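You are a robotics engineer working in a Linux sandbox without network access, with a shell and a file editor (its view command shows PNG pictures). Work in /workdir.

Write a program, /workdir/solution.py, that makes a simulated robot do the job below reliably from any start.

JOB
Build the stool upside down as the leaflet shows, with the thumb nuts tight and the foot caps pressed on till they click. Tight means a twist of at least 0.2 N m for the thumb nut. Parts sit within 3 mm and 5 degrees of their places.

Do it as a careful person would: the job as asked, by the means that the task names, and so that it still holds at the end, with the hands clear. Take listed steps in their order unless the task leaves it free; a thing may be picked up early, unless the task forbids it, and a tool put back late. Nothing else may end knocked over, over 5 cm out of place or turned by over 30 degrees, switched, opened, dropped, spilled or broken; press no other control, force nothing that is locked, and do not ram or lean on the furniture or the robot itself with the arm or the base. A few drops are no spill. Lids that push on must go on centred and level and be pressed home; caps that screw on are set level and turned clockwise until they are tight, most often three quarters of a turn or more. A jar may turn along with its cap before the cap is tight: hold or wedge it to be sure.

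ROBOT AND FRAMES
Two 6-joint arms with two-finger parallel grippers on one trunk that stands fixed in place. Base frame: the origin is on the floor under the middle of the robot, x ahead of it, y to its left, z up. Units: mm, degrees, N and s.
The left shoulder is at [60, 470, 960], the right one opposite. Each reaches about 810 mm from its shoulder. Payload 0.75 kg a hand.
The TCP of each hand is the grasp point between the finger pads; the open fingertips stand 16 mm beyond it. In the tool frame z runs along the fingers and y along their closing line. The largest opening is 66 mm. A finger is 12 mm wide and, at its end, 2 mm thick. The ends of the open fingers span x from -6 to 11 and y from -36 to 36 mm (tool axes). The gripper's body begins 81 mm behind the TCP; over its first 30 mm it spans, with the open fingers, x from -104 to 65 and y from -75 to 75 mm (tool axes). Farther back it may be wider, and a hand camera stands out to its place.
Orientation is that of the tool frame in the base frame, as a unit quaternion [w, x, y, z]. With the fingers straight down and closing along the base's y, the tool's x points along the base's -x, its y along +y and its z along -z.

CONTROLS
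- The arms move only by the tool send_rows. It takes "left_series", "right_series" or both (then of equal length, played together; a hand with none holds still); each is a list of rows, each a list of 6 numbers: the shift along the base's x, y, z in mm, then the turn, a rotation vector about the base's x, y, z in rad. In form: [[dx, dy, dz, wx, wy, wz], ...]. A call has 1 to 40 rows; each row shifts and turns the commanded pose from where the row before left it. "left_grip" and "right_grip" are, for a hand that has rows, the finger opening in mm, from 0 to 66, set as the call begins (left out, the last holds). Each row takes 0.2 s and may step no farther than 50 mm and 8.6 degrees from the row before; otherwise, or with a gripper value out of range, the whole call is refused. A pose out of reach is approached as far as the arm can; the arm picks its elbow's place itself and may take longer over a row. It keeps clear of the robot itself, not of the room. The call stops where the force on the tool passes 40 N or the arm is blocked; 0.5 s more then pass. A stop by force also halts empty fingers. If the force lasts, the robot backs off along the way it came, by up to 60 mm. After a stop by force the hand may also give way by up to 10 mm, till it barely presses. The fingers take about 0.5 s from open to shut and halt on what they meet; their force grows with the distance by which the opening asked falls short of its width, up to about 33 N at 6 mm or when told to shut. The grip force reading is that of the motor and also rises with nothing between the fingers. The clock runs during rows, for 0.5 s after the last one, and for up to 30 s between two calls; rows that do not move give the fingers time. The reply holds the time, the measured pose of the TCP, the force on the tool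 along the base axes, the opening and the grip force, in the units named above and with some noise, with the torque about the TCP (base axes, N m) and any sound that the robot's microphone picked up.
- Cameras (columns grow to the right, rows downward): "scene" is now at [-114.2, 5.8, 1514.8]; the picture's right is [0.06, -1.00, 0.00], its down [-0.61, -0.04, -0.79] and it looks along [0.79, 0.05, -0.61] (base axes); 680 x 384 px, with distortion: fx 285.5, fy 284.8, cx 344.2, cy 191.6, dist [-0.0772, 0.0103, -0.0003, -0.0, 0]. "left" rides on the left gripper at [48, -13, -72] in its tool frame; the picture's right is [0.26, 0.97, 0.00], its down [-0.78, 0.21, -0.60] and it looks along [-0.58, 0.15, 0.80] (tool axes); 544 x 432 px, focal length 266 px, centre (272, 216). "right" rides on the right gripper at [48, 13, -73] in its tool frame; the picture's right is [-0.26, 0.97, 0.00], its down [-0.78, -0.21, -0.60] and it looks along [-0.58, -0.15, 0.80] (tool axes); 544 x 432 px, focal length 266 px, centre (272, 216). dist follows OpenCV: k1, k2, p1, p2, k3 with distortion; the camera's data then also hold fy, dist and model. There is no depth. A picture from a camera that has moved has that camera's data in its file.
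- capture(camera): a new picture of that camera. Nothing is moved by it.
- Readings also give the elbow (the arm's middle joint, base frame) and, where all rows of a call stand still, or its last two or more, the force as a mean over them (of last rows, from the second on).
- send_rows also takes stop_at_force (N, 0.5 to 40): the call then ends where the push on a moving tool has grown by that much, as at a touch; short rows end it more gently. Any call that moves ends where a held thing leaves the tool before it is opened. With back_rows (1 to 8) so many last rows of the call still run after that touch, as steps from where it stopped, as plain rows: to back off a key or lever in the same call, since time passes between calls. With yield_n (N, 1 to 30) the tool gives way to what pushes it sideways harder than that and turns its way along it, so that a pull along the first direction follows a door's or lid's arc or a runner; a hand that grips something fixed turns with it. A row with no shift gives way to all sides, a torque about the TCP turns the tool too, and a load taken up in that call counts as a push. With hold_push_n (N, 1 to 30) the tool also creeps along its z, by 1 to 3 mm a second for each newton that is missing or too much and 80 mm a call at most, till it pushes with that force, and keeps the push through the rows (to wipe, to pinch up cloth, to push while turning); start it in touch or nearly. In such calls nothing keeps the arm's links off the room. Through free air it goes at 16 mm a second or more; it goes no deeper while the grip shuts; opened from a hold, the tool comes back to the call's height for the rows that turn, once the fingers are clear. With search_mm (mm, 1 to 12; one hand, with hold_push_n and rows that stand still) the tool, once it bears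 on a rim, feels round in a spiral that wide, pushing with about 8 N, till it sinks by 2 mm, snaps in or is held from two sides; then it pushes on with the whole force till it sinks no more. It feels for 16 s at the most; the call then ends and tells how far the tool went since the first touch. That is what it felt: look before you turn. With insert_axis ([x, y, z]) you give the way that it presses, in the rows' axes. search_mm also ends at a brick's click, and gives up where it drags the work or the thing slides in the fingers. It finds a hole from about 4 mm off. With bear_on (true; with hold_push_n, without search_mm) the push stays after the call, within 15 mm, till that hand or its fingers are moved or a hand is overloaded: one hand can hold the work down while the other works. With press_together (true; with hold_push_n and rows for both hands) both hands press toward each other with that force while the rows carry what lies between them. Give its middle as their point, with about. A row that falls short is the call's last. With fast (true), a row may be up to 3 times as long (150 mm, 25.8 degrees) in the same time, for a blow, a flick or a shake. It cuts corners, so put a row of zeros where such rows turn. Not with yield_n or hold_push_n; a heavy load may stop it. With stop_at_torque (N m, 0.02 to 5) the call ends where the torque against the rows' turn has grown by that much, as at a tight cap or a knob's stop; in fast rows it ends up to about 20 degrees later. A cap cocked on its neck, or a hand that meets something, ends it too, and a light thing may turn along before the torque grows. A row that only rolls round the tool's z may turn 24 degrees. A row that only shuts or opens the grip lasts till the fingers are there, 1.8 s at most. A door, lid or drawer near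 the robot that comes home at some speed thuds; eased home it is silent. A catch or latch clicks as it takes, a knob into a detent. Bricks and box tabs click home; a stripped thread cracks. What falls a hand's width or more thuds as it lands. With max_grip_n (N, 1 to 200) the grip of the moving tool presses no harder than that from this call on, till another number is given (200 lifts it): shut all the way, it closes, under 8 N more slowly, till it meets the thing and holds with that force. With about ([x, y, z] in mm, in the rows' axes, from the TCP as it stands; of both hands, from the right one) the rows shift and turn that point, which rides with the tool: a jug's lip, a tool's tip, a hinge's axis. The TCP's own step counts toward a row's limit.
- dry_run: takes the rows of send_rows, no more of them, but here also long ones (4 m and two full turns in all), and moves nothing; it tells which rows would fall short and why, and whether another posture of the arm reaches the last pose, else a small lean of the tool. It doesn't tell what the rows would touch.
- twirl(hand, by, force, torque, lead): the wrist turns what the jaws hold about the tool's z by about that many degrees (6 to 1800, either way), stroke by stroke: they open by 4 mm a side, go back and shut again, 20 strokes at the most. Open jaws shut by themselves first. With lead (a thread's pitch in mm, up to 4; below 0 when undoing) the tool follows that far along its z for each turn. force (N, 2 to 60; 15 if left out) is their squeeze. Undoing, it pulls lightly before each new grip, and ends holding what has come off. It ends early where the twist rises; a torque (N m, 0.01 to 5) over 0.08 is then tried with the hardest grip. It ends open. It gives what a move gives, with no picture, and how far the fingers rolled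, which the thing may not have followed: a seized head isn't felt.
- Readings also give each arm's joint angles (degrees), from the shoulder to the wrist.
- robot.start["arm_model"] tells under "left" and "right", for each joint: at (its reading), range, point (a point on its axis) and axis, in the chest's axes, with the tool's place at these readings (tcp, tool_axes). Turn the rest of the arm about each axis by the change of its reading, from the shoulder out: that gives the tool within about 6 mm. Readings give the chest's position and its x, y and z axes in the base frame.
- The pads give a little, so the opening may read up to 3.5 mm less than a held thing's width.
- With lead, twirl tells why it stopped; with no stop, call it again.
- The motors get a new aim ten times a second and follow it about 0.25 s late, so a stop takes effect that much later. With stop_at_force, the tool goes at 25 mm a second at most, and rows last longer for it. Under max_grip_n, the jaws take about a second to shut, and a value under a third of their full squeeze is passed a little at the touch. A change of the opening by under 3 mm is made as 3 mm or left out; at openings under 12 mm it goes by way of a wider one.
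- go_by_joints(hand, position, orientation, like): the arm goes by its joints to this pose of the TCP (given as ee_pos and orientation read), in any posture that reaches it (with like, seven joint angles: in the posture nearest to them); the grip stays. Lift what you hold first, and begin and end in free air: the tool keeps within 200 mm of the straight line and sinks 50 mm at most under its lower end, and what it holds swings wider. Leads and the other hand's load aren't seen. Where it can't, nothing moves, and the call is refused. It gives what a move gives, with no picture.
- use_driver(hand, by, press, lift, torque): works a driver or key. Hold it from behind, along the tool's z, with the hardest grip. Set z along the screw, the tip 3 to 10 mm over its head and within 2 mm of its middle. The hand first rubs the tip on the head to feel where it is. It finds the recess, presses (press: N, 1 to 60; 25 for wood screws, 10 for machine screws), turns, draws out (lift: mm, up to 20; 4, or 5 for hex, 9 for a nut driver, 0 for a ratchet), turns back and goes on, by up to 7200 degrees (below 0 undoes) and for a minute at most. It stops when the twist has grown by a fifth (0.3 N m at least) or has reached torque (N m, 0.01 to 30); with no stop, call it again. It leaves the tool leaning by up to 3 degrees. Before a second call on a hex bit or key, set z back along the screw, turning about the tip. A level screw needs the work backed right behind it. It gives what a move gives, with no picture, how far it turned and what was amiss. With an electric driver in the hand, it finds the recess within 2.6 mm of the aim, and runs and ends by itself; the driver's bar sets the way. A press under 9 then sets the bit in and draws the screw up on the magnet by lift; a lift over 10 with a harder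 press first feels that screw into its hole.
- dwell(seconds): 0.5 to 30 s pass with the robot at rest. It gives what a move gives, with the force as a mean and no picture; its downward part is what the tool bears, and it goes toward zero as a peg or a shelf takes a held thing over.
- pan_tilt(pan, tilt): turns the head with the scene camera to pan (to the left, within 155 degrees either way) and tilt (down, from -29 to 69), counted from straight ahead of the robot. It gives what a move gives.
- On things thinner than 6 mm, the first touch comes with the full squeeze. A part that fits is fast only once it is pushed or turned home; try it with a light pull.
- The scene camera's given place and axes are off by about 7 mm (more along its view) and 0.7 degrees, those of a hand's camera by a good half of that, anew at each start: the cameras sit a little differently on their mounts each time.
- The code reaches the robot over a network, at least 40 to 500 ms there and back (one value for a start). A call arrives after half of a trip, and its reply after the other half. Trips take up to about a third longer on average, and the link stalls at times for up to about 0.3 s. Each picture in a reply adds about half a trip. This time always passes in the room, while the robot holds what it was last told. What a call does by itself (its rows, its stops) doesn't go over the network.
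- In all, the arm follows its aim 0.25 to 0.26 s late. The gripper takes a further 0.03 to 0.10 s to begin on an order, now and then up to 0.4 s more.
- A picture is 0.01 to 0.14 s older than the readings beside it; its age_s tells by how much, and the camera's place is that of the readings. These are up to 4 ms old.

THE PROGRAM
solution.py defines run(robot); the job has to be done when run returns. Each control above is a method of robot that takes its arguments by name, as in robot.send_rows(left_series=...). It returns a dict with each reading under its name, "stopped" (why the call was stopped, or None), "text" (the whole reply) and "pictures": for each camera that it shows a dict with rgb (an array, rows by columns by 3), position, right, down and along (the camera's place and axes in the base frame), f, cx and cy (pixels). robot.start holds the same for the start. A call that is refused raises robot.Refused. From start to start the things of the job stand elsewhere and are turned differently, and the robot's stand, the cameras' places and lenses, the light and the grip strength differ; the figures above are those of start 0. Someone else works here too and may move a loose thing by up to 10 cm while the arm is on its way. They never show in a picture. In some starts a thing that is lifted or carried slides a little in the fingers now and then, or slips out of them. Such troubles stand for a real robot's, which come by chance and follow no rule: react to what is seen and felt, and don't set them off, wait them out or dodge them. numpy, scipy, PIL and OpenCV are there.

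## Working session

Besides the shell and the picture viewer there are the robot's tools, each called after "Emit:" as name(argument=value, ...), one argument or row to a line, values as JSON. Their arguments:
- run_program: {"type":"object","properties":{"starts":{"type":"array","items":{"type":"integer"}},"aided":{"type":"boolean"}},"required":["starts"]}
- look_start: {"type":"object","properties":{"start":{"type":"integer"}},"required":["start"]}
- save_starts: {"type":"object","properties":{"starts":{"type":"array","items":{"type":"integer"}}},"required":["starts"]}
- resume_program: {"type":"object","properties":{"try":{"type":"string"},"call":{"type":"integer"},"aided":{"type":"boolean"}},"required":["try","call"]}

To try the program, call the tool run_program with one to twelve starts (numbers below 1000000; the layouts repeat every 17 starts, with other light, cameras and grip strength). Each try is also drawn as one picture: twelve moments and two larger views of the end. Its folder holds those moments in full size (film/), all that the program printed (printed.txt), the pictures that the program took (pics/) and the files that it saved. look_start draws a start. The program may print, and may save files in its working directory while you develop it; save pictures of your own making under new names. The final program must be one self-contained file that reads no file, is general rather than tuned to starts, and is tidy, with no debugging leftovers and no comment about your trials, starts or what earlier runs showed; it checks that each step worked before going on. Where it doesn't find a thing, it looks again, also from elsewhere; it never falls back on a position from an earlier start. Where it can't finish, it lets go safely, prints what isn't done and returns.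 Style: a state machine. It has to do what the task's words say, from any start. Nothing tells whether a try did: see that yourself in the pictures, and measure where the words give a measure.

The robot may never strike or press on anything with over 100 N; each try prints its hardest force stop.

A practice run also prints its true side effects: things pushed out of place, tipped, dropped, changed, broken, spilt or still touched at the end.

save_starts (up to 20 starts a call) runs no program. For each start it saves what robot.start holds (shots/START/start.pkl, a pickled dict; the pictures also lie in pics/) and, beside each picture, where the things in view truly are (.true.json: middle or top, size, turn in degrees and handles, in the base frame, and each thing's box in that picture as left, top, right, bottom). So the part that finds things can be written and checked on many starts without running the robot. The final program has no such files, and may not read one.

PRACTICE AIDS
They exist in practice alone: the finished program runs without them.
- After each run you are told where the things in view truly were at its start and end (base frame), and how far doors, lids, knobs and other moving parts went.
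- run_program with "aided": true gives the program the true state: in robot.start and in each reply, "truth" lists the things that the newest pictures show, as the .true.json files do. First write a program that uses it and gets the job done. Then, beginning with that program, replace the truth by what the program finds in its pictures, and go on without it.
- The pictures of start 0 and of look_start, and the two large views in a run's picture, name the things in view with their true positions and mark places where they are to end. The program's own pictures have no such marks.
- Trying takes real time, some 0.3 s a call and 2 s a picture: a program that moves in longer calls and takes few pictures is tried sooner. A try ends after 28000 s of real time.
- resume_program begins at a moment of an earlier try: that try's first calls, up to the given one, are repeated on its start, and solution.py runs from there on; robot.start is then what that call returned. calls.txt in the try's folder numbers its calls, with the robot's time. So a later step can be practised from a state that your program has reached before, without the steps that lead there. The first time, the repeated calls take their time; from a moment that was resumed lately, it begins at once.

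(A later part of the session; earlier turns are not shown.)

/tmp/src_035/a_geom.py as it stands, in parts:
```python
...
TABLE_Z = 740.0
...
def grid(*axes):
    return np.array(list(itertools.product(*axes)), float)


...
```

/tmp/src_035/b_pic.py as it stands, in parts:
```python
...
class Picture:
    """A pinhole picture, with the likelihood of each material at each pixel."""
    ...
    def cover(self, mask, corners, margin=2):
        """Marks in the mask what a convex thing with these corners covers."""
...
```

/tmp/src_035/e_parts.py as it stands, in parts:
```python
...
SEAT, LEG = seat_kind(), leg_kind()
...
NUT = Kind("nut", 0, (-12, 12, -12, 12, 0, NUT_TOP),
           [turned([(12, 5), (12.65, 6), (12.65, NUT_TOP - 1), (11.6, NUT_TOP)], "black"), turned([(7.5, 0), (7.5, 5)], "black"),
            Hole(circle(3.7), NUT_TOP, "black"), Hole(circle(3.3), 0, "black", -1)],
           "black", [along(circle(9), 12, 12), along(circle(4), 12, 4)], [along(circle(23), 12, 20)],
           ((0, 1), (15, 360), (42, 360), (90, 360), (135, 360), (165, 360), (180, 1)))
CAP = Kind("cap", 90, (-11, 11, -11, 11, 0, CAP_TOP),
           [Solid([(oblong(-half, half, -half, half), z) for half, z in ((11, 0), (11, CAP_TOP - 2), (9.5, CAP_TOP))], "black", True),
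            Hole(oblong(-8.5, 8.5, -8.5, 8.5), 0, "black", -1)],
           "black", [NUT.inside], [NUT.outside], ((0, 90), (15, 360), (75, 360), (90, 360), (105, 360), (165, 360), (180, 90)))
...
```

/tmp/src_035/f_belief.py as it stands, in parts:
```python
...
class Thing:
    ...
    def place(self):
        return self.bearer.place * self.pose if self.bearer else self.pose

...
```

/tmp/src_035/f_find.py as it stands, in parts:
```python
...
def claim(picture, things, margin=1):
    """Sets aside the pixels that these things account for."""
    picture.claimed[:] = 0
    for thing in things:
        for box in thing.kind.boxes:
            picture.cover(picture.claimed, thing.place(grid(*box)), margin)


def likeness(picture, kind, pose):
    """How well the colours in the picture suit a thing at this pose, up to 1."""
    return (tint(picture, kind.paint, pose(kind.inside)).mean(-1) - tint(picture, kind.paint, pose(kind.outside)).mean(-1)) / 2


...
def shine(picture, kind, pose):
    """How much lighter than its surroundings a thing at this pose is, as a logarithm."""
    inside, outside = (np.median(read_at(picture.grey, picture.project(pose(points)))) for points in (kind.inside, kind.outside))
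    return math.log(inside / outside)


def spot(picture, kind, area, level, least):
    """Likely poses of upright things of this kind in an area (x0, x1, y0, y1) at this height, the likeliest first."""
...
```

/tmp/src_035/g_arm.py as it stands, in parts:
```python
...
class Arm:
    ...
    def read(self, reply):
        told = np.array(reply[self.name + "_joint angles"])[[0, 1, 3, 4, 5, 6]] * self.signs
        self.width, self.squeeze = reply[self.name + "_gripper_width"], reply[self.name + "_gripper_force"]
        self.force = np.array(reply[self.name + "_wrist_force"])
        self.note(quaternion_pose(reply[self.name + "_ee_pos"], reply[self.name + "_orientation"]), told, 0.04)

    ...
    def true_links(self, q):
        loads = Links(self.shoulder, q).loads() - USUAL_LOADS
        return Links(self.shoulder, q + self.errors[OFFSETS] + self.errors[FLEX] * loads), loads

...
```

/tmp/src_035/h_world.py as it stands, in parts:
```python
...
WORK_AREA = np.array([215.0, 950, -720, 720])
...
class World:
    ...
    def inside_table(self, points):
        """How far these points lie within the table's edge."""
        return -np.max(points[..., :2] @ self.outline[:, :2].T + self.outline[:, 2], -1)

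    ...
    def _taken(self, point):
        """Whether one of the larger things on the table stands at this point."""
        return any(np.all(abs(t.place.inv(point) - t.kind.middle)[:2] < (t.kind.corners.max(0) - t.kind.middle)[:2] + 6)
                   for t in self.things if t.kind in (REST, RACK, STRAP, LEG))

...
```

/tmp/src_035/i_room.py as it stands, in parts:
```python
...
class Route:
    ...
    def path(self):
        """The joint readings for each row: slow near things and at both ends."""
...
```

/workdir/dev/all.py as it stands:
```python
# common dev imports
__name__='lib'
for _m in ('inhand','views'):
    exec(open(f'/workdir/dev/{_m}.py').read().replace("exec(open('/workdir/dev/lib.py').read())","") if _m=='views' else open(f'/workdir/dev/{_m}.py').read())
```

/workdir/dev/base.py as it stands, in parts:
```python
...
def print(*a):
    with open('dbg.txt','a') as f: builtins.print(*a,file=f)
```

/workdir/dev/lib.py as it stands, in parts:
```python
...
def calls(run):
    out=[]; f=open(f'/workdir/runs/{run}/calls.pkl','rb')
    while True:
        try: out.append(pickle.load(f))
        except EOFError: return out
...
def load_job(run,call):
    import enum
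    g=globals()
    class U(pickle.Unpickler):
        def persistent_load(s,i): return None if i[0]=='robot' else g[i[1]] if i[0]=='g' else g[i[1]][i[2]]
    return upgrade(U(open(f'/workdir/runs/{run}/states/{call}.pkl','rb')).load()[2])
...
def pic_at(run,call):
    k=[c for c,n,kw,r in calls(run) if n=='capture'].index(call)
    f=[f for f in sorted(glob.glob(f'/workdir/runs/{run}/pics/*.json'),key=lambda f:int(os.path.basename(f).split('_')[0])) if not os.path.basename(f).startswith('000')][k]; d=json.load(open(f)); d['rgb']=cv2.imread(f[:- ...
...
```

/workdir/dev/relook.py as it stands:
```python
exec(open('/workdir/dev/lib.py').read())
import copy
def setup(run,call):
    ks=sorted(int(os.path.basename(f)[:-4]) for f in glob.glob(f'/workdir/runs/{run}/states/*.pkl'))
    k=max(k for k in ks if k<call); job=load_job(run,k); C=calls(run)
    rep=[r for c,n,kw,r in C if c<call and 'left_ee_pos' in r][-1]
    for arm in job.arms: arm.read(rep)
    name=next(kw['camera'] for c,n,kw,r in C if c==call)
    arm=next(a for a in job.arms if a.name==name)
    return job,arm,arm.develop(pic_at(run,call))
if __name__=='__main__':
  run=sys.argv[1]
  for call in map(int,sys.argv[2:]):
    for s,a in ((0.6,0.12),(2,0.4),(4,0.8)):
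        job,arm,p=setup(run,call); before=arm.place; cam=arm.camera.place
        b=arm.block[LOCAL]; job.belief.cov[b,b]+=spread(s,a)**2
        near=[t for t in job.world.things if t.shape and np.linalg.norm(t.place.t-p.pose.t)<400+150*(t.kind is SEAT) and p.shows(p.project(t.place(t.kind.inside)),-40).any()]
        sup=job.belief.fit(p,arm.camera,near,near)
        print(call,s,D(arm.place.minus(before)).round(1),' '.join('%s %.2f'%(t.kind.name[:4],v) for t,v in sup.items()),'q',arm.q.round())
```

```bash
cd /workdir; cat src/k_plan.py
```

```text
# ---------------------------------------------------------------- choosing grasps and moves

class Handling:
    """How a kind of thing is gripped: at what height and width, how many ways round, and how far the hand may lean.
    A leg has low grasps too, by which it is slid. A square thing may be taken askew; the fingers square it up."""

    def __init__(self, height, width, opening, turns, most_tilt, ease, entry=0.0, weight=0.0, centre=(0, 0, 0), standoff=45.0,
                 offsets=(0,), low=None, skews=(0,), watched=(), play=(7, 2), most_slip=6.5):
        self.height, self.width, self.opening, self.ease, self.entry, self.standoff = height, width, opening, ease, entry, standoff
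        self.weight, self.centre, self.skews, self.play, self.most_slip = weight, centre, skews, play, most_slip
        self.watched = np.reshape(watched, (-1, 3))
        self.yaws = np.arange(turns) * (360 // turns)
        styles = grid(range(-most_tilt, most_tilt + 1, 5), offsets, [height])
        if low:
            styles = np.vstack([styles, grid((-65, -55, -45, 45, 50, 55, 60, 65, 70), offsets, [low])])
        self.tilts, self.offsets, self.low = styles[:, 0], styles[:, 1], styles[:, 2] < height
        leaning = Pose(about(1, self.tilts) @ DOWN, styles[:, 1:] @ (X, Z)) * Pose(None, -GRIP)
        self.grasps = Pose(about(2, self.yaws)[:, None]) * leaning


HANDLING = {
    SEAT: Handling(0, 5.3, 24, 24, 40, 20),
    LEG: Handling(130, 16, 45, 4, 70, 30, entry=20, weight=6.5, centre=(22, 22, 30), standoff=75, low=75, skews=(0, -16, 16),
                  play=(54, 6), most_slip=20, watched=[(0, 0, 8), (40, 0, 16), (0, 40, 16), (85, 0, 16), (0, 85, 16), PLATE_HOLE]),
    STRAP: Handling(3, 23.5, 40, 2, 50, 22, entry=17, weight=1.5, offsets=(-28, -14, 0, 14, 28), play=(4, 24), most_slip=20,
                    watched=[(-70, 0, 5), (70, 0, 5)]),
    WASHER: Handling(1, 18.6, 32, 24, 50, 18, entry=12),
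    NUT: Handling(11, 25.1, 38, 24, 45, 18, entry=10),
    CAP: Handling(15, 21.3, 36, 4, 50, 22, entry=18, skews=(0, -10, 10, -20, 20))}
RELAY_COST, PINNED_COST, WORST_COST, WORK_REACH, FIRST_TURN = 4.0, 2.0, 90.0, 642.0, 12.0


class Move:
    """One arm takes a thing with this grasp and leaves it at the goal, through the air or sliding it over the table."""

    def __init__(self, cost, arm, thing, grasp, goal, turn=0):
        self.cost, self.arm, self.thing, self.grasp, self.goal, self.turn = cost, arm, thing, grasp, goal, turn
        self.slot, self.slides, self.tips, self.has_way = None, False, False, True


class Ratings:
    """For each grasp at a place: its cost, the hand's roll, the shoulder's angle and the least angle to which it can lift from there."""

    def __init__(self, cost, roll, angle, least):
        self.cost, self.roll, self.angle, self.least = cost, roll, angle, least

    def then(self, later, kind, slides=False):
        """The cost of each way to take a thing here and leave it at the later place."""
        yaws = HANDLING[kind].yaws
        barred = np.where((yaws - yaws[:, None]) % (kind.period or 1), np.inf, 0)
        least, lifted = self.least[..., :, None, :], ~np.asarray(slides)[..., None, None, None]
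        costs = self.cost[..., :, None, :] + later.cost[..., None, :, :] + barred[..., None] + PINNED_COST * (lifted & (least > -np.inf))
        rolls = self.roll[..., :, None, :], later.roll[..., None, :, :]
        if kind is LEG:
            costs = costs + (rolls[0] * rolls[1] < 0) * beyond(HANDLING[LEG].tilts, 25, 8)
            costs = costs + np.where(lifted, 50 * HANDLING[LEG].low, 6 * ~HANDLING[LEG].low)
        unwinds = abs(rolls[1] - rolls[0]) > 150
        return np.where(np.where(lifted, later.angle[..., None, :, :] < least, unwinds), np.inf, costs)


def cheapest(options):
    return min(options, key=lambda option: option.cost)


def least_cost(ratings):
    """The cost of the best grasp of either arm."""
    return np.min([rating.cost.min((-2, -1)) for rating in ratings.values()], 0)


def footprint(kind, margin):
    """Points that cover the ground under a thing, and a margin round it."""
    low, high = kind.corners.min(0) - margin, kind.corners.max(0) + margin
    return grid(*(np.linspace(low[k], high[k], int((high - low)[k] / 10) + 2) for k in (0, 1)), [4])


def after_sliding(spots, costs):
    """The cost at each spot if the leg is first slid on from there, over free spots, to a better one."""
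    pairs = spatial.cKDTree(np.c_[spots(LEG.middle)[:, :2], 55 * spots.r[:, :2, 0]]).query_pairs(43, output_type="ndarray")
    costs = costs + RELAY_COST + 2
    for _, (here, there) in itertools.product(range(12), (pairs.T, pairs.T[::-1])):
        np.minimum.at(costs, here, costs[there] + 1.2)
    return costs


class Planner:
    """Rates grasps by posture and room, and puts moves together from them."""

    def __init__(self, world, arms, start):
        self.world, self.arms, self.shunned = world, arms, []
        self.handicaps = {(arm, kind): self._handicap(arm, kind, start["pictures"][arm.name]) for arm in arms for kind in HANDLING}

    @staticmethod
    def _handicap(arm, kind, data):
        """The cost of each grasp wherever the thing is: how near the hand comes to it, and how little the camera sees of it."""
        handling = HANDLING[kind]
        cost = 0.15 * (handling.offsets / 14) ** 2 + beyond(-handling.tilts, 10, 45) + np.zeros((len(handling.yaws), 1))
        if kind is LEG:
            beads = hand_beads(arm, handling.opening)
            cost += Room([(kind, Pose())]).crowding(handling.grasps(beads[:, :3]), beads[:, 3])
        if len(handling.watched):
            picture = Picture(data)
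            arm.mask_fingers(picture, handling.width)
            cost += 2.5 * (1 - picture.shows(picture.project(arm.place(handling.grasps.inv(handling.watched)))).mean(-1))
        return cost

    def ratings(self, arm, kind, place, room=None, flat=False):
        """The cost of each grasp on a thing at this place, or at each of these places."""
        handling = HANDLING[kind]
        tools = Pose(place.r[..., None, None, :, :], place.t[..., None, None, :]) * handling.grasps
        lean = 180 - tools.lean
        cost = self.handicaps[arm, kind] + (lean / handling.ease) ** 2 + (flat and kind is WASHER) * beyond(lean, 15, 5)
        cost = cost + self._shunning(tools)
        rise = 4 + (kind is WASHER) * 5 * np.sin(np.radians(lean))[..., None]
        poses = tools.shifted(rise * Z), tools.shifted((handling.entry + 28) * Z), tools * Pose(None, -handling.standoff * Z)
        poses += (poses[0] * Pose(about(2, FIRST_TURN)),) * (kind is NUT)
        q = np.stack([solve_joints(arm.shoulder, pose) for pose in poses]) - arm.errors[OFFSETS] * (0, 0, 0, 1, 1, 1)
        cost = cost + (awkwardness(q) if room is None else room.rate(arm, q, hand_beads(arm, handling.opening))).max(0)
        pinned = Links(arm.shoulder, q[0]).burden(handling.weight, place(handling.centre)[..., None, None, :]) > arm.strength - 0.15
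        return Ratings(cost + 0.5 * pinned, q[0, ..., 5], q[:2, ..., 1].min(0), np.where(pinned, q[0, ..., 1] + 1.5, -np.inf))

    def _shunning(self, tools):
        """The cost of poses like those in which something went wrong."""
        return 2.5 * sum((np.linalg.norm(tools.t - tool.t, axis=-1) < 15) * (np.linalg.norm(tools.r - tool.r, axis=(-2, -1)) < 0.5)
                         for tool in self.shunned)

    def _move(self, arm, thing, goal, first, second, slides=False):
        handling, costs = HANDLING[thing.kind], first.then(second, thing.kind, slides)
        i, j, style = np.unravel_index(np.argmin(costs), costs.shape)
        cost = min(costs[i, j, style], 1e3) + np.linalg.norm(goal.t - thing.place.t) / 400
        turned = handling.yaws[j] - handling.yaws[i]
        move = Move(cost, arm, thing, handling.grasps[i, style], goal * Pose(about(2, turned)), turned)
        move.slides = slides
        return move

    def _both(self, thing, place, flat=False):
        room = Room.of(self.world, thing)
        return {arm: self.ratings(arm, thing.kind, place, room, flat) for arm in self.arms}

    def _takes(self, thing, skew=0):
        return self._both(thing, thing.place * Pose(about(2, skew)), self.world.lies_flat(thing))

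    def next_move(self, things, slots):
        """Shares the things out among the slots and returns the move to make first: into a slot, or to a spot on the way."""
        seat, takes = self.world.seat.place, [self._takes(thing) for thing in things]
        goals = [seat * slot.pose for slot in slots]
        leaves = [[self._both(thing, goal) for goal in goals] for thing in things]
        direct, apart = {}, np.zeros((len(things), len(slots)))
        for (i, thing), (j, goal) in itertools.product(enumerate(things), enumerate(goals)):
            direct[i, j] = cheapest(self._move(arm, thing, goal, takes[i][arm], leaves[i][j][arm]) for arm in self.arms)
            direct[i, j].slot = slots[j]
            apart[i, j] = min(least_cost(takes[i]) + least_cost(leaves[i][j]), 40) + RELAY_COST
        ways = np.linalg.norm([[goal.t - thing.place.t for goal in goals] for thing in things], axis=2)
        costs = np.minimum(np.reshape([move.cost for move in direct.values()], apart.shape), apart + ways / 100)
        costs += (ways / 170) ** 2 * (things[0].kind is LEG)
        moves = []
        for i, j in sorted(zip(*optimize.linear_sum_assignment(costs)), key=lambda pair: costs[pair] - goals[pair[1]].t[0] / 100):
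            dbg("  direct", things[i].kind.name, things[i].place.t, "->", goals[j].t, direct[i, j].arm.name, "%.1f" % direct[i, j].cost, "apart %.1f" % apart[i, j])  #DBG
            moves.append(self._rehearsed(direct[i, j]))
            if direct[i, j].cost > apart[i, j] + 2:
                moves.append(self.to_spot(things[i], leaves[i][j]))
            if direct[i, j].has_way and cheapest(moves).cost < WORST_COST / 2:
                break
        return cheapest(moves)

    def _rehearsed(self, move):
        """The move, made dear if it lifts a leg and the arm then finds no way to its goal."""
        handling = HANDLING[move.thing.kind]
        if move.thing.kind is LEG and not move.slides and move.cost < WORST_COST:
            arm, tool = copy.copy(move.arm), move.thing.place * move.grasp
            arm.held, arm.width = Thing(move.grasp.inv, arm, LEG), handling.width
            arm.load, arm.load_at = handling.weight, move.grasp.inv(handling.centre)
            try:
                arm.q = arm.joints_for(tool, None)
                arm.q = arm.within_strength([arm.joints_for(tool.shifted((handling.entry + 22) * Z), arm.q)])[0]
                arm.place = arm.true_pose(arm.q)
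                Route(self.world, arm, move.goal.shifted((handling.entry + 26 if move.slot else 28) * Z) * move.grasp, None, move.thing)
            except NoWay:
                move.cost, move.has_way = move.cost + WORST_COST / 2, False
                dbg("  no way", move.thing.place.t, move.goal.t)  #DBG
        return move

    def _spots(self, thing, keep_out=None):
        """Free places on the table and the seat, with the thing turned in several ways."""
        world, kind, room = self.world, thing.kind, Room.of(self.world, thing)
        points = grid(range(250, 790, 30), range(-660, 661, 30), [world.table.place.t[2]])
        points = points[~world.over_seat(points) & (world.inside_table(points) > 25 + kind.radius)]
        if keep_out is not None:
            points = points[[not keep_out(p, kind.radius + 10) for p in points]]
        elif kind is not LEG:
            marks = [mark for mark in range(-120, 121, 20) if abs(mark) + kind.radius < SEAT_HALF]
            points = np.vstack([points, world.seat.place(grid(marks, marks, [SEAT_TOP]))])
        yaws = world.seat.place.yaw + np.arange(0, kind.period or 1, 30)
        spots = Pose(np.tile(about(2, yaws), (len(points), 1, 1)), np.repeat(points, len(yaws), 0)) * Pose(None, -kind.middle * (1, 1, 0))
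        return spots[room.gaps(spots(footprint(kind, 11))).min(1) > 3.5]

    def _slideways(self, leg, spots):
        """Whether the leg can be slid straight to each of these spots without touching anything."""
        room, place, points = Room.of(self.world, leg), leg.place, footprint(LEG, 0)
        room.floor, turns = -np.inf, wrap(spots.yaw - place.yaw)
        free = (np.linalg.norm(spots.t - place.t, axis=1) < 230) & (abs(turns) < 50) & (leg.bearer is self.world.table)
        want = min(room.gaps(place(points)).min() - 1, 11)
        for share in np.linspace(0.1, 0.9, 9):
            way = Pose(about(2, place.yaw + share * turns[free]), place.t + share * (spots.t[free] - place.t))
            free[free] = room.gaps(way(points)).min(1, initial=100) > want
        return free

    def to_spot(self, thing, leaves=None, keep_out=None):
        """The move to the free spot from which the thing is best taken on."""
        kind, spots = thing.kind, self._spots(thing, keep_out)
        skew = min(HANDLING[kind].skews, key=lambda angle: least_cost(self._takes(thing, angle)) + abs(angle))
        takes, slides = self._takes(thing, skew), self._slideways(thing, spots) if kind is LEG else np.zeros(len(spots.t), bool)

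        def onward(there):
            if leaves is None:
                return least_cost(there)
            return np.min([there[arm].then(leaves[arm], kind).min((-3, -2, -1)) for arm in self.arms], 0)

        there = {arm: self.ratings(arm, kind, spots, None, True) for arm in self.arms}
        roundabout = least_cost(there) + (least_cost(leaves) if leaves else 0) + 6 * RELAY_COST
        if kind is LEG:
            roundabout = np.minimum(roundabout, after_sliding(spots, onward(there)))
        rough = np.min([takes[arm].then(there[arm], kind, slides).min((-3, -2, -1)) for arm in self.arms], 0)
        rough += np.minimum(onward(there), roundabout) + np.linalg.norm(spots.t - thing.place.t, axis=1) / 400
        rough += 1e3 * (~slides & (kind is LEG and skew != 0))
        best = Move(np.inf, None, thing, None, None)
        for k in np.argsort(rough)[:40]:
            if rough[k] + RELAY_COST + 0.5 > best.cost:
                break
            there = self._both(thing, spots[k], True)
            move = cheapest(self._move(arm, thing, spots[k], takes[arm], there[arm], slides[k]) for arm in self.arms)
            move.cost += min(onward(there), roundabout[k] + 2) + RELAY_COST
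            move.grasp, move.goal = Pose(about(2, skew)) * move.grasp, move.goal * Pose(about(2, -skew))
            if move.cost < best.cost:
                best = cheapest([best, self._rehearsed(move)])
        return best

    def righting(self, thing):
        """The move that stands a tipped part up on a free spot, or else lays it on its side so that the next move can."""
        kind, handling, place, room = thing.kind, HANDLING[thing.kind], thing.place, Room.of(self.world, thing)
        axis, height = place.r[:, 2], min(handling.height, 11)
        across = min(place.r.T[:2], key=lambda side: abs(side[2])) if kind.period else np.cross(Z, axis)
        start = Pose.flat(*place((0, 0, height)) - handling.height * Z, heading(across) - 90)
        tools = start * handling.grasps
        held = axis @ tools.r
        ends = np.einsum("bxy,iay->iabx", handling.grasps.r[0], held)
        leans = np.degrees(np.arccos(np.clip(ends[..., 2], -1, 1)))
        standing, lying = beyond(leans, 5, 20 if kind is WASHER else 7), beyond(abs(leans - 90), 5, 7) + 16
        spots, options = self._spots(thing).shifted((height - handling.height) * Z), []
        detours = np.linalg.norm(spots.t - place.t, axis=1) / 150 + beyond(-self.world.inside_table(spots.t), -120, 50)
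        for arm in self.arms:
            takes = (self.ratings(arm, kind, start, room).cost + (held[..., 1] / 0.1) ** 2)[..., None]
            rough = self.ratings(arm, kind, spots).cost
            costs = detours + rough.min((-2, -1))
            for k in np.argsort(costs + (rough + (takes + np.minimum(standing, lying)).min((0, 1))).min((-2, -1)))[:15]:
                leaves = self.ratings(arm, kind, spots[k], room).cost
                steep = leaves[:, abs(handling.tilts) == 35]
                onward = np.minimum(steep, np.roll(steep[:, ::-1], len(steep) // 2, 0))[:, (ends[..., 0] > 0).astype(int)]
                total = takes + np.minimum(standing, lying + onward) + leaves[:, None, None]
                j, i, a, b = np.unravel_index(np.argmin(total), total.shape)
                grasp = place.inv * tools[i, a]
                goal = spots[k] * handling.grasps[j, b] * grasp.inv
                goal = goal.shifted((self.world.level(spots.t[k]) - goal(kind.hull)[:, 2].min()) * Z)
                options.append(Move(min(costs[k] + total.min(), 1e3), arm, thing, grasp, goal))
        move = cheapest(options)
        move.tips = True
        return move

    def raising(self, leg):
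        """The move that takes a toppled leg across its post and lifts it till it hangs upright; the post swings in the fingers."""
        place, options = leg.place, []
        yaws, tilts, rolls, heights = grid((-90, 90), range(-45, 46, 5), (-15, 0, 15), (105, 130, 150)).T
        r = about(2, heading(np.cross(place.r[:, 2], Z)) + yaws) @ about(0, rolls) @ about(1, tilts) @ DOWN
        hanging = place.levelled(70 * Z)
        hanging = hanging.shifted((self.world.table.place.t[2] + STUD_TOP + 15 - hanging.t[2]) * Z)
        takes, ends = (Pose(r, pose(heights[:, None] * Z)) * Pose(None, -GRIP) for pose in (place, hanging))
        for arm in self.arms:
            poses = takes.shifted(4 * Z), takes * Pose(None, -HANDLING[LEG].standoff * Z), ends
            q = np.stack([solve_joints(arm.shoulder, pose) for pose in poses]) - arm.errors[OFFSETS] * (0, 0, 0, 1, 1, 1)
            costs = Room.of(self.world).rate(arm, q, hand_beads(arm, HANDLING[LEG].opening)).max(0) + self._shunning(takes)
            costs += (tilts / 30) ** 2 + (rolls / 8) ** 2 + ((heights - 130) / 25) ** 2
            options.append(Move(min(costs.min(), 1e3), arm, leg, place.inv * takes[np.argmin(costs)], hanging))
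        move = cheapest(options)
        move.tips = True
        return move

    def put_away(self, arm):
        """The move that leaves what the arm holds on a free spot, if possible right below, and upright if it nearly is."""
        world, thing, room = self.world, arm.held, Room.of(self.world)
        spots, (x, y, _) = self._spots(thing), thing.place.t
        below = Pose.flat(x, y, world.table.place.t[2] + world.ground(thing.kind, thing.place.t), thing.place.yaw)
        if not thing.kind.period:
            spots = spots * Pose(about(2, below.yaw - world.seat.place.yaw))
        if room.gaps(below(footprint(thing.kind, 0))).min() > 3.5 and world.inside_table(below(thing.kind.middle)) > thing.kind.radius:
            spots = Pose(np.vstack([spots.r, [below.r]]), np.vstack([spots.t, below.t]))
        tips = thing.kind.small and thing.place.lean > 30
        stance = Pose(below.r.T @ thing.place.r) if tips else Pose()
        goals = spots * stance.shifted(-stance(thing.kind.hull)[:, 2].min() * Z)
        q = solve_joints(arm.shoulder, goals.shifted(7 * Z) * thing.pose.inv)
        costs = room.rate(arm, q, hand_beads(arm, HANDLING[thing.kind].opening))
        costs += np.minimum(self.ratings(arm, thing.kind, spots, None, True).cost.min((-2, -1)), 20) / 2
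        costs += np.linalg.norm(spots.t - below.t, axis=1) ** 0.5 + abs(wrap(spots.yaw - below.yaw)) / 30
        costs += 100 * (arm.pinned(arm.q) & (q[:, 1] < arm.q[1] + arm.errors[OFFSETS][1] - 1))
        for _ in range(8):
            best = np.argmin(costs)
            with contextlib.suppress(NoWay):
                if np.linalg.norm(spots.t[best] - below.t) < 4 or Route(world, arm, goals[best].shifted(28 * Z) * thing.pose.inv):
                    break
            costs += 20 * (np.linalg.norm(spots.t - spots.t[best], axis=1) < 70)
        move = Move(costs[best], arm, thing, thing.pose.inv, goals[best])
        move.tips = tips
        return move

    def shun(self, move, at_start):
        """Makes the grasp of a move that went wrong dearer, where the thing was taken or where it was to go."""
        if move and move.grasp and (at_start or move.goal):
            self.shunned.append((move.thing.place if at_start else move.goal) * move.grasp)

    def shut_in(self, slots):
        """The loose parts that can be taken now, but hardly once legs stand in these slots."""
        world, seat, things = self.world, self.world.seat.place, []
        later = Room([(SEAT, seat), *((LEG, seat * slot.pose) for slot in slots)], world.table.place.t[2])
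        for thing in world.things:
            if thing.loose and thing.kind in (STRAP, WASHER, NUT, CAP) and self.swept_gap(thing.place.t[None], np.zeros(3)) < 200:
                cost = least_cost({arm: self.ratings(arm, thing.kind, thing.place, later) for arm in self.arms})
                dbg("  later", thing.kind.name, thing.place.t, "%.1f" % cost)  #DBG
                if cost > 14 and least_cost(self._takes(thing)) < min(cost - 6, 25):
                    things.append(thing)
        return things

    def reach(self, shifts):
        """How far the worst stud, or post with a margin for the leg's weight, is from its nearer shoulder after each of these shifts."""
        points = self.world.seat.place(np.vstack([STUDS, STUDS * POST_AT / STUD_AT])) + np.asarray(shifts)[..., None, :]
        ways = np.min([np.linalg.norm((points - arm.shoulder)[..., :2], axis=-1) for arm in self.arms], 0)
        return np.max(ways + np.repeat((0, 10), 4), -1)

    def swept_gap(self, points, shifts):
        """How near the seat's rim comes to these points along each of these shifts."""
        ways = np.linspace(0.2, 1, 5)[:, None, None] * np.asarray(shifts)[..., None, None, :]
        return np.min(abs(self.world.seat.place.inv(points - ways)[..., :2]).max(-1), (-2, -1)) - SEAT_HALF

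    def seat_shift(self):
        """The shift that brings the whole stool within reach, and the things that stand in its way."""
        world, shifts = self.world, grid(range(-200, 1, 10), range(-120, 121, 10), [0])
        front = world.seat.place(grid((-150, 150), (-150, 150), [0])) + shifts[:, None]
        overhang = -world.inside_table(front).min(1)
        cost = np.linalg.norm(shifts, axis=1) / 40 + beyond(self.reach(shifts), WORK_REACH - 10, 5)
        cost += beyond(overhang, 10, 20) + beyond(-front[..., 0].min(1), -255, 10)
        in_the_way = {}
        for thing in world.things:
            if thing.bearer is world.table and thing is not world.seat:
                beads = thing_beads(thing.kind, thing.place)
                beads = beads[beads[:, 2] - beads[:, 3] < world.table.place.t[2] + SEAT_TOP + 5]
                gap = self.swept_gap(beads[:, :3], shifts) - beads[:, 3].max()
                want = min(16, self.swept_gap(beads[:, :3], np.zeros(3)) - beads[:, 3].max() - 2)
                if thing.kind in (LEG, NUT, CAP):
                    in_the_way[thing] = gap < want
                    cost += 1.5 * (gap < want)
                else:
                    cost += beyond(-gap, -want, 3)
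        best = np.argmin(cost)
        return shifts[best], [thing for thing, hit in in_the_way.items() if hit[best]]

    def pinch(self, point):
        """The arm and the grasp with which the fingertips best reach this point, all in the seat's frame."""
        seat, options = self.world.seat, []
        for arm in self.arms:
            costs = self.ratings(arm, SEAT, seat.place * Pose(None, point), Room.of(self.world)).cost
            grasp = Pose(None, point) * HANDLING[SEAT].grasps[np.unravel_index(np.argmin(costs), costs.shape)]
            options.append(Move(costs.min(), arm, seat, grasp, None))
        return cheapest(options)

    def strokes(self, nut):
        """The arm, the tool's pose in mid stroke and the stroke's angle with which the nut is best turned."""
        tilts, bearings = np.vstack([(0, 0), grid((5, 10, 14, 18, 21), range(0, 360, 20))]).T
        leans = about(2, bearings) @ about(1, tilts) @ about(2, -bearings) @ DOWN
        rolled = Pose(leans[:, None] @ about(2, np.arange(0, 360, 10)), nut.place((0, 0, 11))) * Pose(None, -GRIP * Z)
        room, best = Room.of(self.world, nut), (np.inf, None, None, 0)
        for arm in self.arms:
            beads = hand_beads(arm, HANDLING[NUT].opening)
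            low, high, back = (room.rate(arm, solve_joints(arm.shoulder, pose) - arm.errors[OFFSETS] * (0, 0, 0, 1, 1, 1), beads)
                               for pose in (rolled.shifted(-5 * Z), rolled, rolled * Pose(None, -45 * Z)))
            for count in (5, 7, 9, 11, 13):
                angle = 10 * (count - 1)
                costs = np.maximum(ndimage.maximum_filter1d(np.minimum(np.maximum(low, high), 1e3), count, 1, mode="wrap"), back)
                costs += (tilts[:, None] / 14) ** 2 + (rolled.r[..., 2, 1] / 0.08) ** 2 + 250 / angle
                index = np.unravel_index(np.argmin(costs), costs.shape)
                best = min(best, (costs[index], arm, rolled[index], angle), key=lambda option: option[0])
        dbg("  strokes", "%.1f" % best[0], best[1].name, "tilt %.0f" % (180 - best[2].lean), best[3])  #DBG
        return best[1:]

    def view(self, point, shunned=(), distance=170, aslant=False, sought=None):
        """An arm and a pose of its tool from which its camera sees this point, away from the places that are shunned."""
        yaws, tilts, ranges = grid(range(0, 360, 30), range(-45, 46, 15), (170, 200, 240, 320, 380)).T
        ahead = ranges[:, None] * np.array((-0.42, 0, 0.91) if aslant else (-0.24, 0, 0.97)) + (48, 0, -72)
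        tools = Pose(about(2, yaws) @ about(1, tilts) @ DOWN, point) * Pose(None, -ahead)
        eyes, room = tools((48, 0, -72)), Room.of(self.world)
        sight_lines = point + unit(eyes - point)[:, None] * np.arange(30, 260, 8)[:, None]
        steepness = unit(eyes - point)[:, 2]
        cost = abs(ranges - distance) / (35 if aslant else 100) + 6 * (Room.of(self.world, sought).gaps(sight_lines).min(1) < 5)
        cost += ((steepness - 0.72) / 0.12) ** 2 if aslant else beyond(-steepness, -0.9, 0.15)
        cost += sum(np.minimum(beyond(-np.linalg.norm(eyes - eye, axis=1), -200 if aslant else -130, 60 if aslant else 20), 6) for eye in shunned)
        options = []
        for arm in self.arms:
            costs = cost + room.rate(arm, solve_joints(arm.shoulder, tools), hand_beads(arm, 66) + (0, 0, 0, 12)) + 1.5 * arm.parked
            options.append(Move(costs.min(), arm, None, None, tools[np.argmin(costs)]))
        return cheapest(options)
```

```bash
cd /workdir; sed -n 1,200p dev/inhand.py | head -60; grep -c overlook runs/03[45]_start*/dbg.txt
```

```text
# inhand.py KIND RUN... : first looks at held parts: support at the hand-over pose, outline thickening (mm)
exec(open('/workdir/dev/relook.py').read().split("if __name__")[0])
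import re
def held_looks(kindname,runs):
    for run in runs:
        L=open(f'/workdir/runs/{run}/dbg.txt').read().splitlines()
        for l in L:
            if '=== FIT' in l:
                call=int(l.split()[0]); job=load_job(run,call); arm=job.move.arm
                if arm.held and arm.held.kind.name==kindname:
                    try: p=arm.develop(pic_at(run,call))
                    except Exception as e: continue
                    yield run,call,job,arm,p
if __name__=='__main__':
  for run,call,job,arm,p in held_looks(sys.argv[1],sys.argv[2:]):
    t=arm.held; nominal=arm.place*job.move.grasp.inv
    place,s,c=fit_alone([p],t.kind,nominal,spread((1,1,0.01),0.01),(),arm.place*Pose(None,GRIP))
    e=Edges(p,t.kind.shape,place,3,(),2.); m=e.misfit(p,place); k=p.f/np.linalg.norm(place.t-p.pose.t)
    o=e.outline&(e.weight>.2)
    print(run[4:],call,arm.name[0],'tilt %2.0f'%(180-job.move.grasp.lean),'sup %.2f'%s,'too wide by %.2f +- %.2f mm'%(np.median(m[o])/k,np.std(m[o])/k),'n',o.sum(),e.expected,'shift',((place.t-nominal.t)@arm.place.r).round(1),'believed',D(t.pose.minus(job.move.grasp.inv)).round(1))
runs/034_start204/dbg.txt:3
runs/034_start205/dbg.txt:1
runs/034_start210/dbg.txt:2
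runs/034_start211/dbg.txt:1
runs/034_start214/dbg.txt:2
runs/034_start216/dbg.txt:2
runs/034_start217/dbg.txt:2
runs/034_start218/dbg.txt:2
runs/034_start219/dbg.txt:1
runs/035_start222/dbg.txt:1
runs/035_start223/dbg.txt:3
runs/035_start224/dbg.txt:1
runs/035_start225/dbg.txt:5
runs/035_start226/dbg.txt:2
runs/035_start229/dbg.txt:3
runs/035_start230/dbg.txt:1
runs/035_start232/dbg.txt:2
runs/035_start237/dbg.txt:6
```

```bash
cd /workdir; cat dev/relook.py | head -40; grep -n "overlook" runs/035_start2{25,26,29,32}/dbg.txt runs/034_start2{04,10,14,16,17,18}/dbg.txt | cut -c1-70
```

```text
exec(open('/workdir/dev/lib.py').read())
import copy
def setup(run,call):
    ks=sorted(int(os.path.basename(f)[:-4]) for f in glob.glob(f'/workdir/runs/{run}/states/*.pkl'))
    k=max(k for k in ks if k<call); job=load_job(run,k); C=calls(run)
    rep=[r for c,n,kw,r in C if c<call and 'left_ee_pos' in r][-1]
    for arm in job.arms: arm.read(rep)
    name=next(kw['camera'] for c,n,kw,r in C if c==call)
    arm=next(a for a in job.arms if a.name==name)
    return job,arm,arm.develop(pic_at(run,call))
if __name__=='__main__':
  run=sys.argv[1]
  for call in map(int,sys.argv[2:]):
    for s,a in ((0.6,0.12),(2,0.4),(4,0.8)):
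        job,arm,p=setup(run,call); before=arm.place; cam=arm.camera.place
        b=arm.block[LOCAL]; job.belief.cov[b,b]+=spread(s,a)**2
        near=[t for t in job.world.things if t.shape and np.linalg.norm(t.place.t-p.pose.t)<400+150*(t.kind is SEAT) and p.shows(p.project(t.place(t.kind.inside)),-40).any()]
        sup=job.belief.fit(p,arm.camera,near,near)
        print(call,s,D(arm.place.minus(before)).round(1),' '.join('%s %.2f'%(t.kind.name[:4],v) for t,v in sup.items()),'q',arm.q.round())
runs/035_start225/dbg.txt:26:   6   12.3   overlook seat 0.58 wash 0.6
runs/035_start225/dbg.txt:128:  25   54.0   overlook seat 0.57 wash 0.
runs/035_start225/dbg.txt:972: 496  898.0   overlook seat 0.67 wash 0.
runs/035_start225/dbg.txt:1947:1209 2816.0   overlook seat 0.77 wash 0
runs/035_start225/dbg.txt:2002:1230 2875.0   overlook seat 0.76 wash 0
runs/035_start226/dbg.txt:22:   6   10.9   overlook seat 0.61 wash 0.7
runs/035_start226/dbg.txt:538: 275  452.3   overlook seat 0.70 wash 0.
runs/035_start229/dbg.txt:22:   6   11.1   overlook seat 0.61 wash 0.7
runs/035_start229/dbg.txt:1315: 842 1399.8   overlook seat 0.79 wash 0
runs/035_start229/dbg.txt:1423: 905 1586.3   overlook seat 0.80 wash 0
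runs/035_start232/dbg.txt:22:   6   10.4   overlook seat 0.56 wash 0.6
runs/035_start232/dbg.txt:1158: 585  865.3   overlook seat 0.81 wash 0
runs/034_start204/dbg.txt:22:   6   12.1   overlook seat 0.62 wash 0.6
runs/034_start204/dbg.txt:585: 325  610.3   overlook seat 0.73 wash 0.
runs/034_start204/dbg.txt:1396:1007 1911.2   overlook seat 0.69 wash 0
runs/034_start210/dbg.txt:21:   6   10.8   overlook seat 0.58 wash 0.6
runs/034_start210/dbg.txt:277: 125  228.1   overlook seat 0.62 wash 0.
runs/034_start214/dbg.txt:22:   6   11.7   overlook seat 0.66 wash 0.6
runs/034_start214/dbg.txt:602: 325  569.3   overlook seat 0.76 wash 0.
runs/034_start216/dbg.txt:22:   6   12.1   overlook seat 0.57 wash 0.7
runs/034_start216/dbg.txt:118:  25   51.5   overlook seat 0.58 wash 0.
runs/034_start217/dbg.txt:22:   6   11.8   overlook seat 0.66 wash 0.6
runs/034_start217/dbg.txt:160:  52   99.7   overlook seat 0.67 wash 0.
runs/034_start218/dbg.txt:22:   6   10.5   overlook seat 0.58 wash 0.6
runs/034_start218/dbg.txt:105:  25   43.4   overlook seat 0.58 wash 0.
```

```bash
cd /workdir; cat > /tmp/t_dark.py <<'EOF'
exec(open('/workdir/dev/all.py').read())
import time
cases=[('035_start223',417),('035_start225',496),('035_start225',1209),('035_start226',275),('035_start229',842),('035_start229',905),('035_start232',585),('034_start204',325),('034_start204',1007),('034_start210',125),('034_start214',325),('034_start217',52)]
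for run,call in cases:
    ks=sorted(int(os.path.basename(f)[:-4]) for f in glob.glob(f'/workdir/runs/{run}/states/*.pkl'))
    k=max(k for k in ks if k<call); job=load_job(run,k); w=job.world
    C=calls(run)
    rep=[r for c,n,kw,r in C if c<call and 'left_ee_pos' in r][-1]
    for arm in job.arms: arm.read(rep)
    p=Picture(pic_at(run,call)); p.pose=job.cell.head.place
    for arm in job.arms:
        links = arm.true_links(arm.q)[0]; block = grid(*[(-1, 1)] * 3)
        for ends, radius in (((links.shoulder, links.elbow), 55), ((links.elbow, links.wrist), 45)):
            p.cover(p.blocked, np.vstack([end + radius * block for end in ends]))
        p.cover(p.blocked, arm.place(np.vstack([grid((-104, 65), (-75, 75), (-200, -80)), grid([3], (-40, 40), [16])])))
    small=[t for t in w.things if t.kind in (NUT,CAP) and t.loose]
    claim(p,[t for t in w.things if t.kind is not SEAT and t not in small])
    t0=time.time()
    sp=[q for q in spot(p,NUT,WORK_AREA,TABLE_Z,0.08) if w.inside_table(q.t)>8 and not w._taken(q.t)]
    out=[]
    for q in sp:
        d=min([np.linalg.norm((t.place.t-q.t)[:2]) for t in small]+[999])
        out.append((shine(p,NUT,q),likeness(p,NUT,q),d,q.t))
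    real=[o for o in out if o[2]<14]; false=[o for o in out if o[2]>=14]
    print(run[4:],call,'n',len(sp),'%.1fs'%(time.time()-t0),'known',len(small),'hit',len(real),'shine max %.2f like min %.2f'%(max([o[0] for o in real]+[-9]),min([o[1] for o in real]+[9])),'| others',' '.join('(%.2f %.2f @%d,%d)'%(o[0],o[1],*o[3][:2]) for o in sorted(false,key=lambda o:o[0])[:5]))
EOF
python3 /tmp/t_dark.py
```

```text
start223 417 n 21 0.1s known 7 hit 6 shine max -0.45 like min 0.39 | others (-0.75 0.72 @467,542) (-0.73 0.21 @505,-372) (-0.33 0.17 @485,-135) (-0.25 0.14 @565,177) (-0.19 0.16 @517,-122)
start225 496 n 37 0.1s known 7 hit 6 shine max -0.48 like min 0.46 | others (-0.47 0.01 @370,97) (-0.45 0.54 @470,85) (-0.45 0.12 @555,77) (-0.27 0.44 @520,85) (-0.27 0.55 @302,87)
start225 1209 n 33 0.1s known 4 hit 3 shine max -0.40 like min 0.79 | others (-0.41 0.15 @392,92) (-0.35 0.47 @475,85) (-0.33 0.53 @285,82) (-0.25 0.43 @505,82) (-0.24 0.46 @332,90)
start226 275 n 70 0.1s known 8 hit 8 shine max -0.65 like min 0.80 | others (-0.47 0.10 @412,-390) (-0.39 0.14 @465,-410) (-0.28 0.17 @270,-17) (-0.26 0.13 @385,-100) (-0.26 0.28 @262,55)
start229 842 n 48 0.1s known 5 hit 5 shine max -0.68 like min 0.77 | others (-0.28 0.14 @542,127) (-0.28 0.17 @322,-217) (-0.27 0.20 @402,117) (-0.25 0.20 @262,-40) (-0.25 0.19 @272,-85)
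start229 905 n 50 0.1s known 5 hit 5 shine max -0.61 like min 0.82 | others (-0.67 0.19 @335,-220) (-0.29 0.17 @265,-57) (-0.23 0.17 @530,-172) (-0.22 0.21 @400,120) (-0.21 0.10 @360,332)
start232 585 n 29 0.1s known 7 hit 7 shine max -0.61 like min 0.58 | others (-0.69 0.80 @432,240) (-0.44 0.16 @340,-172) (-0.27 0.18 @550,132) (-0.24 0.14 @550,-162) (-0.17 0.11 @360,127)
start204 325 n 78 0.1s known 8 hit 8 shine max -0.34 like min 0.49 | others (-0.79 0.28 @492,707) (-0.49 0.50 @810,710) (-0.40 0.16 @442,207) (-0.28 0.43 @877,700) (-0.25 0.08 @552,205)
start204 1007 n 51 0.1s known 5 hit 5 shine max -0.17 like min 0.78 | others (-0.86 0.39 @797,707) (-0.43 0.10 @440,-122) (-0.40 0.12 @555,185) (-0.36 0.11 @562,300) (-0.36 0.20 @442,205)
start210 125 n 80 0.1s known 8 hit 8 shine max -0.40 like min 0.40 | others (-0.36 0.11 @472,187) (-0.33 0.18 @272,-87) (-0.31 0.17 @500,-137) (-0.30 0.50 @277,65) (-0.29 0.17 @272,-55)
start214 325 n 66 0.1s known 8 hit 8 shine max -0.30 like min 0.79 | others (-0.97 0.21 @457,667) (-0.58 0.37 @722,667) (-0.42 0.14 @500,-167) (-0.38 0.60 @457,395) (-0.38 0.16 @285,17)
start217 52 n 42 0.1s known 7 hit 7 shine max -0.45 like min 0.80 | others (-0.45 0.96 @427,127) (-0.38 0.18 @660,-345) (-0.35 0.13 @295,-20) (-0.35 0.14 @297,-152) (-0.31 0.49 @295,92)
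```

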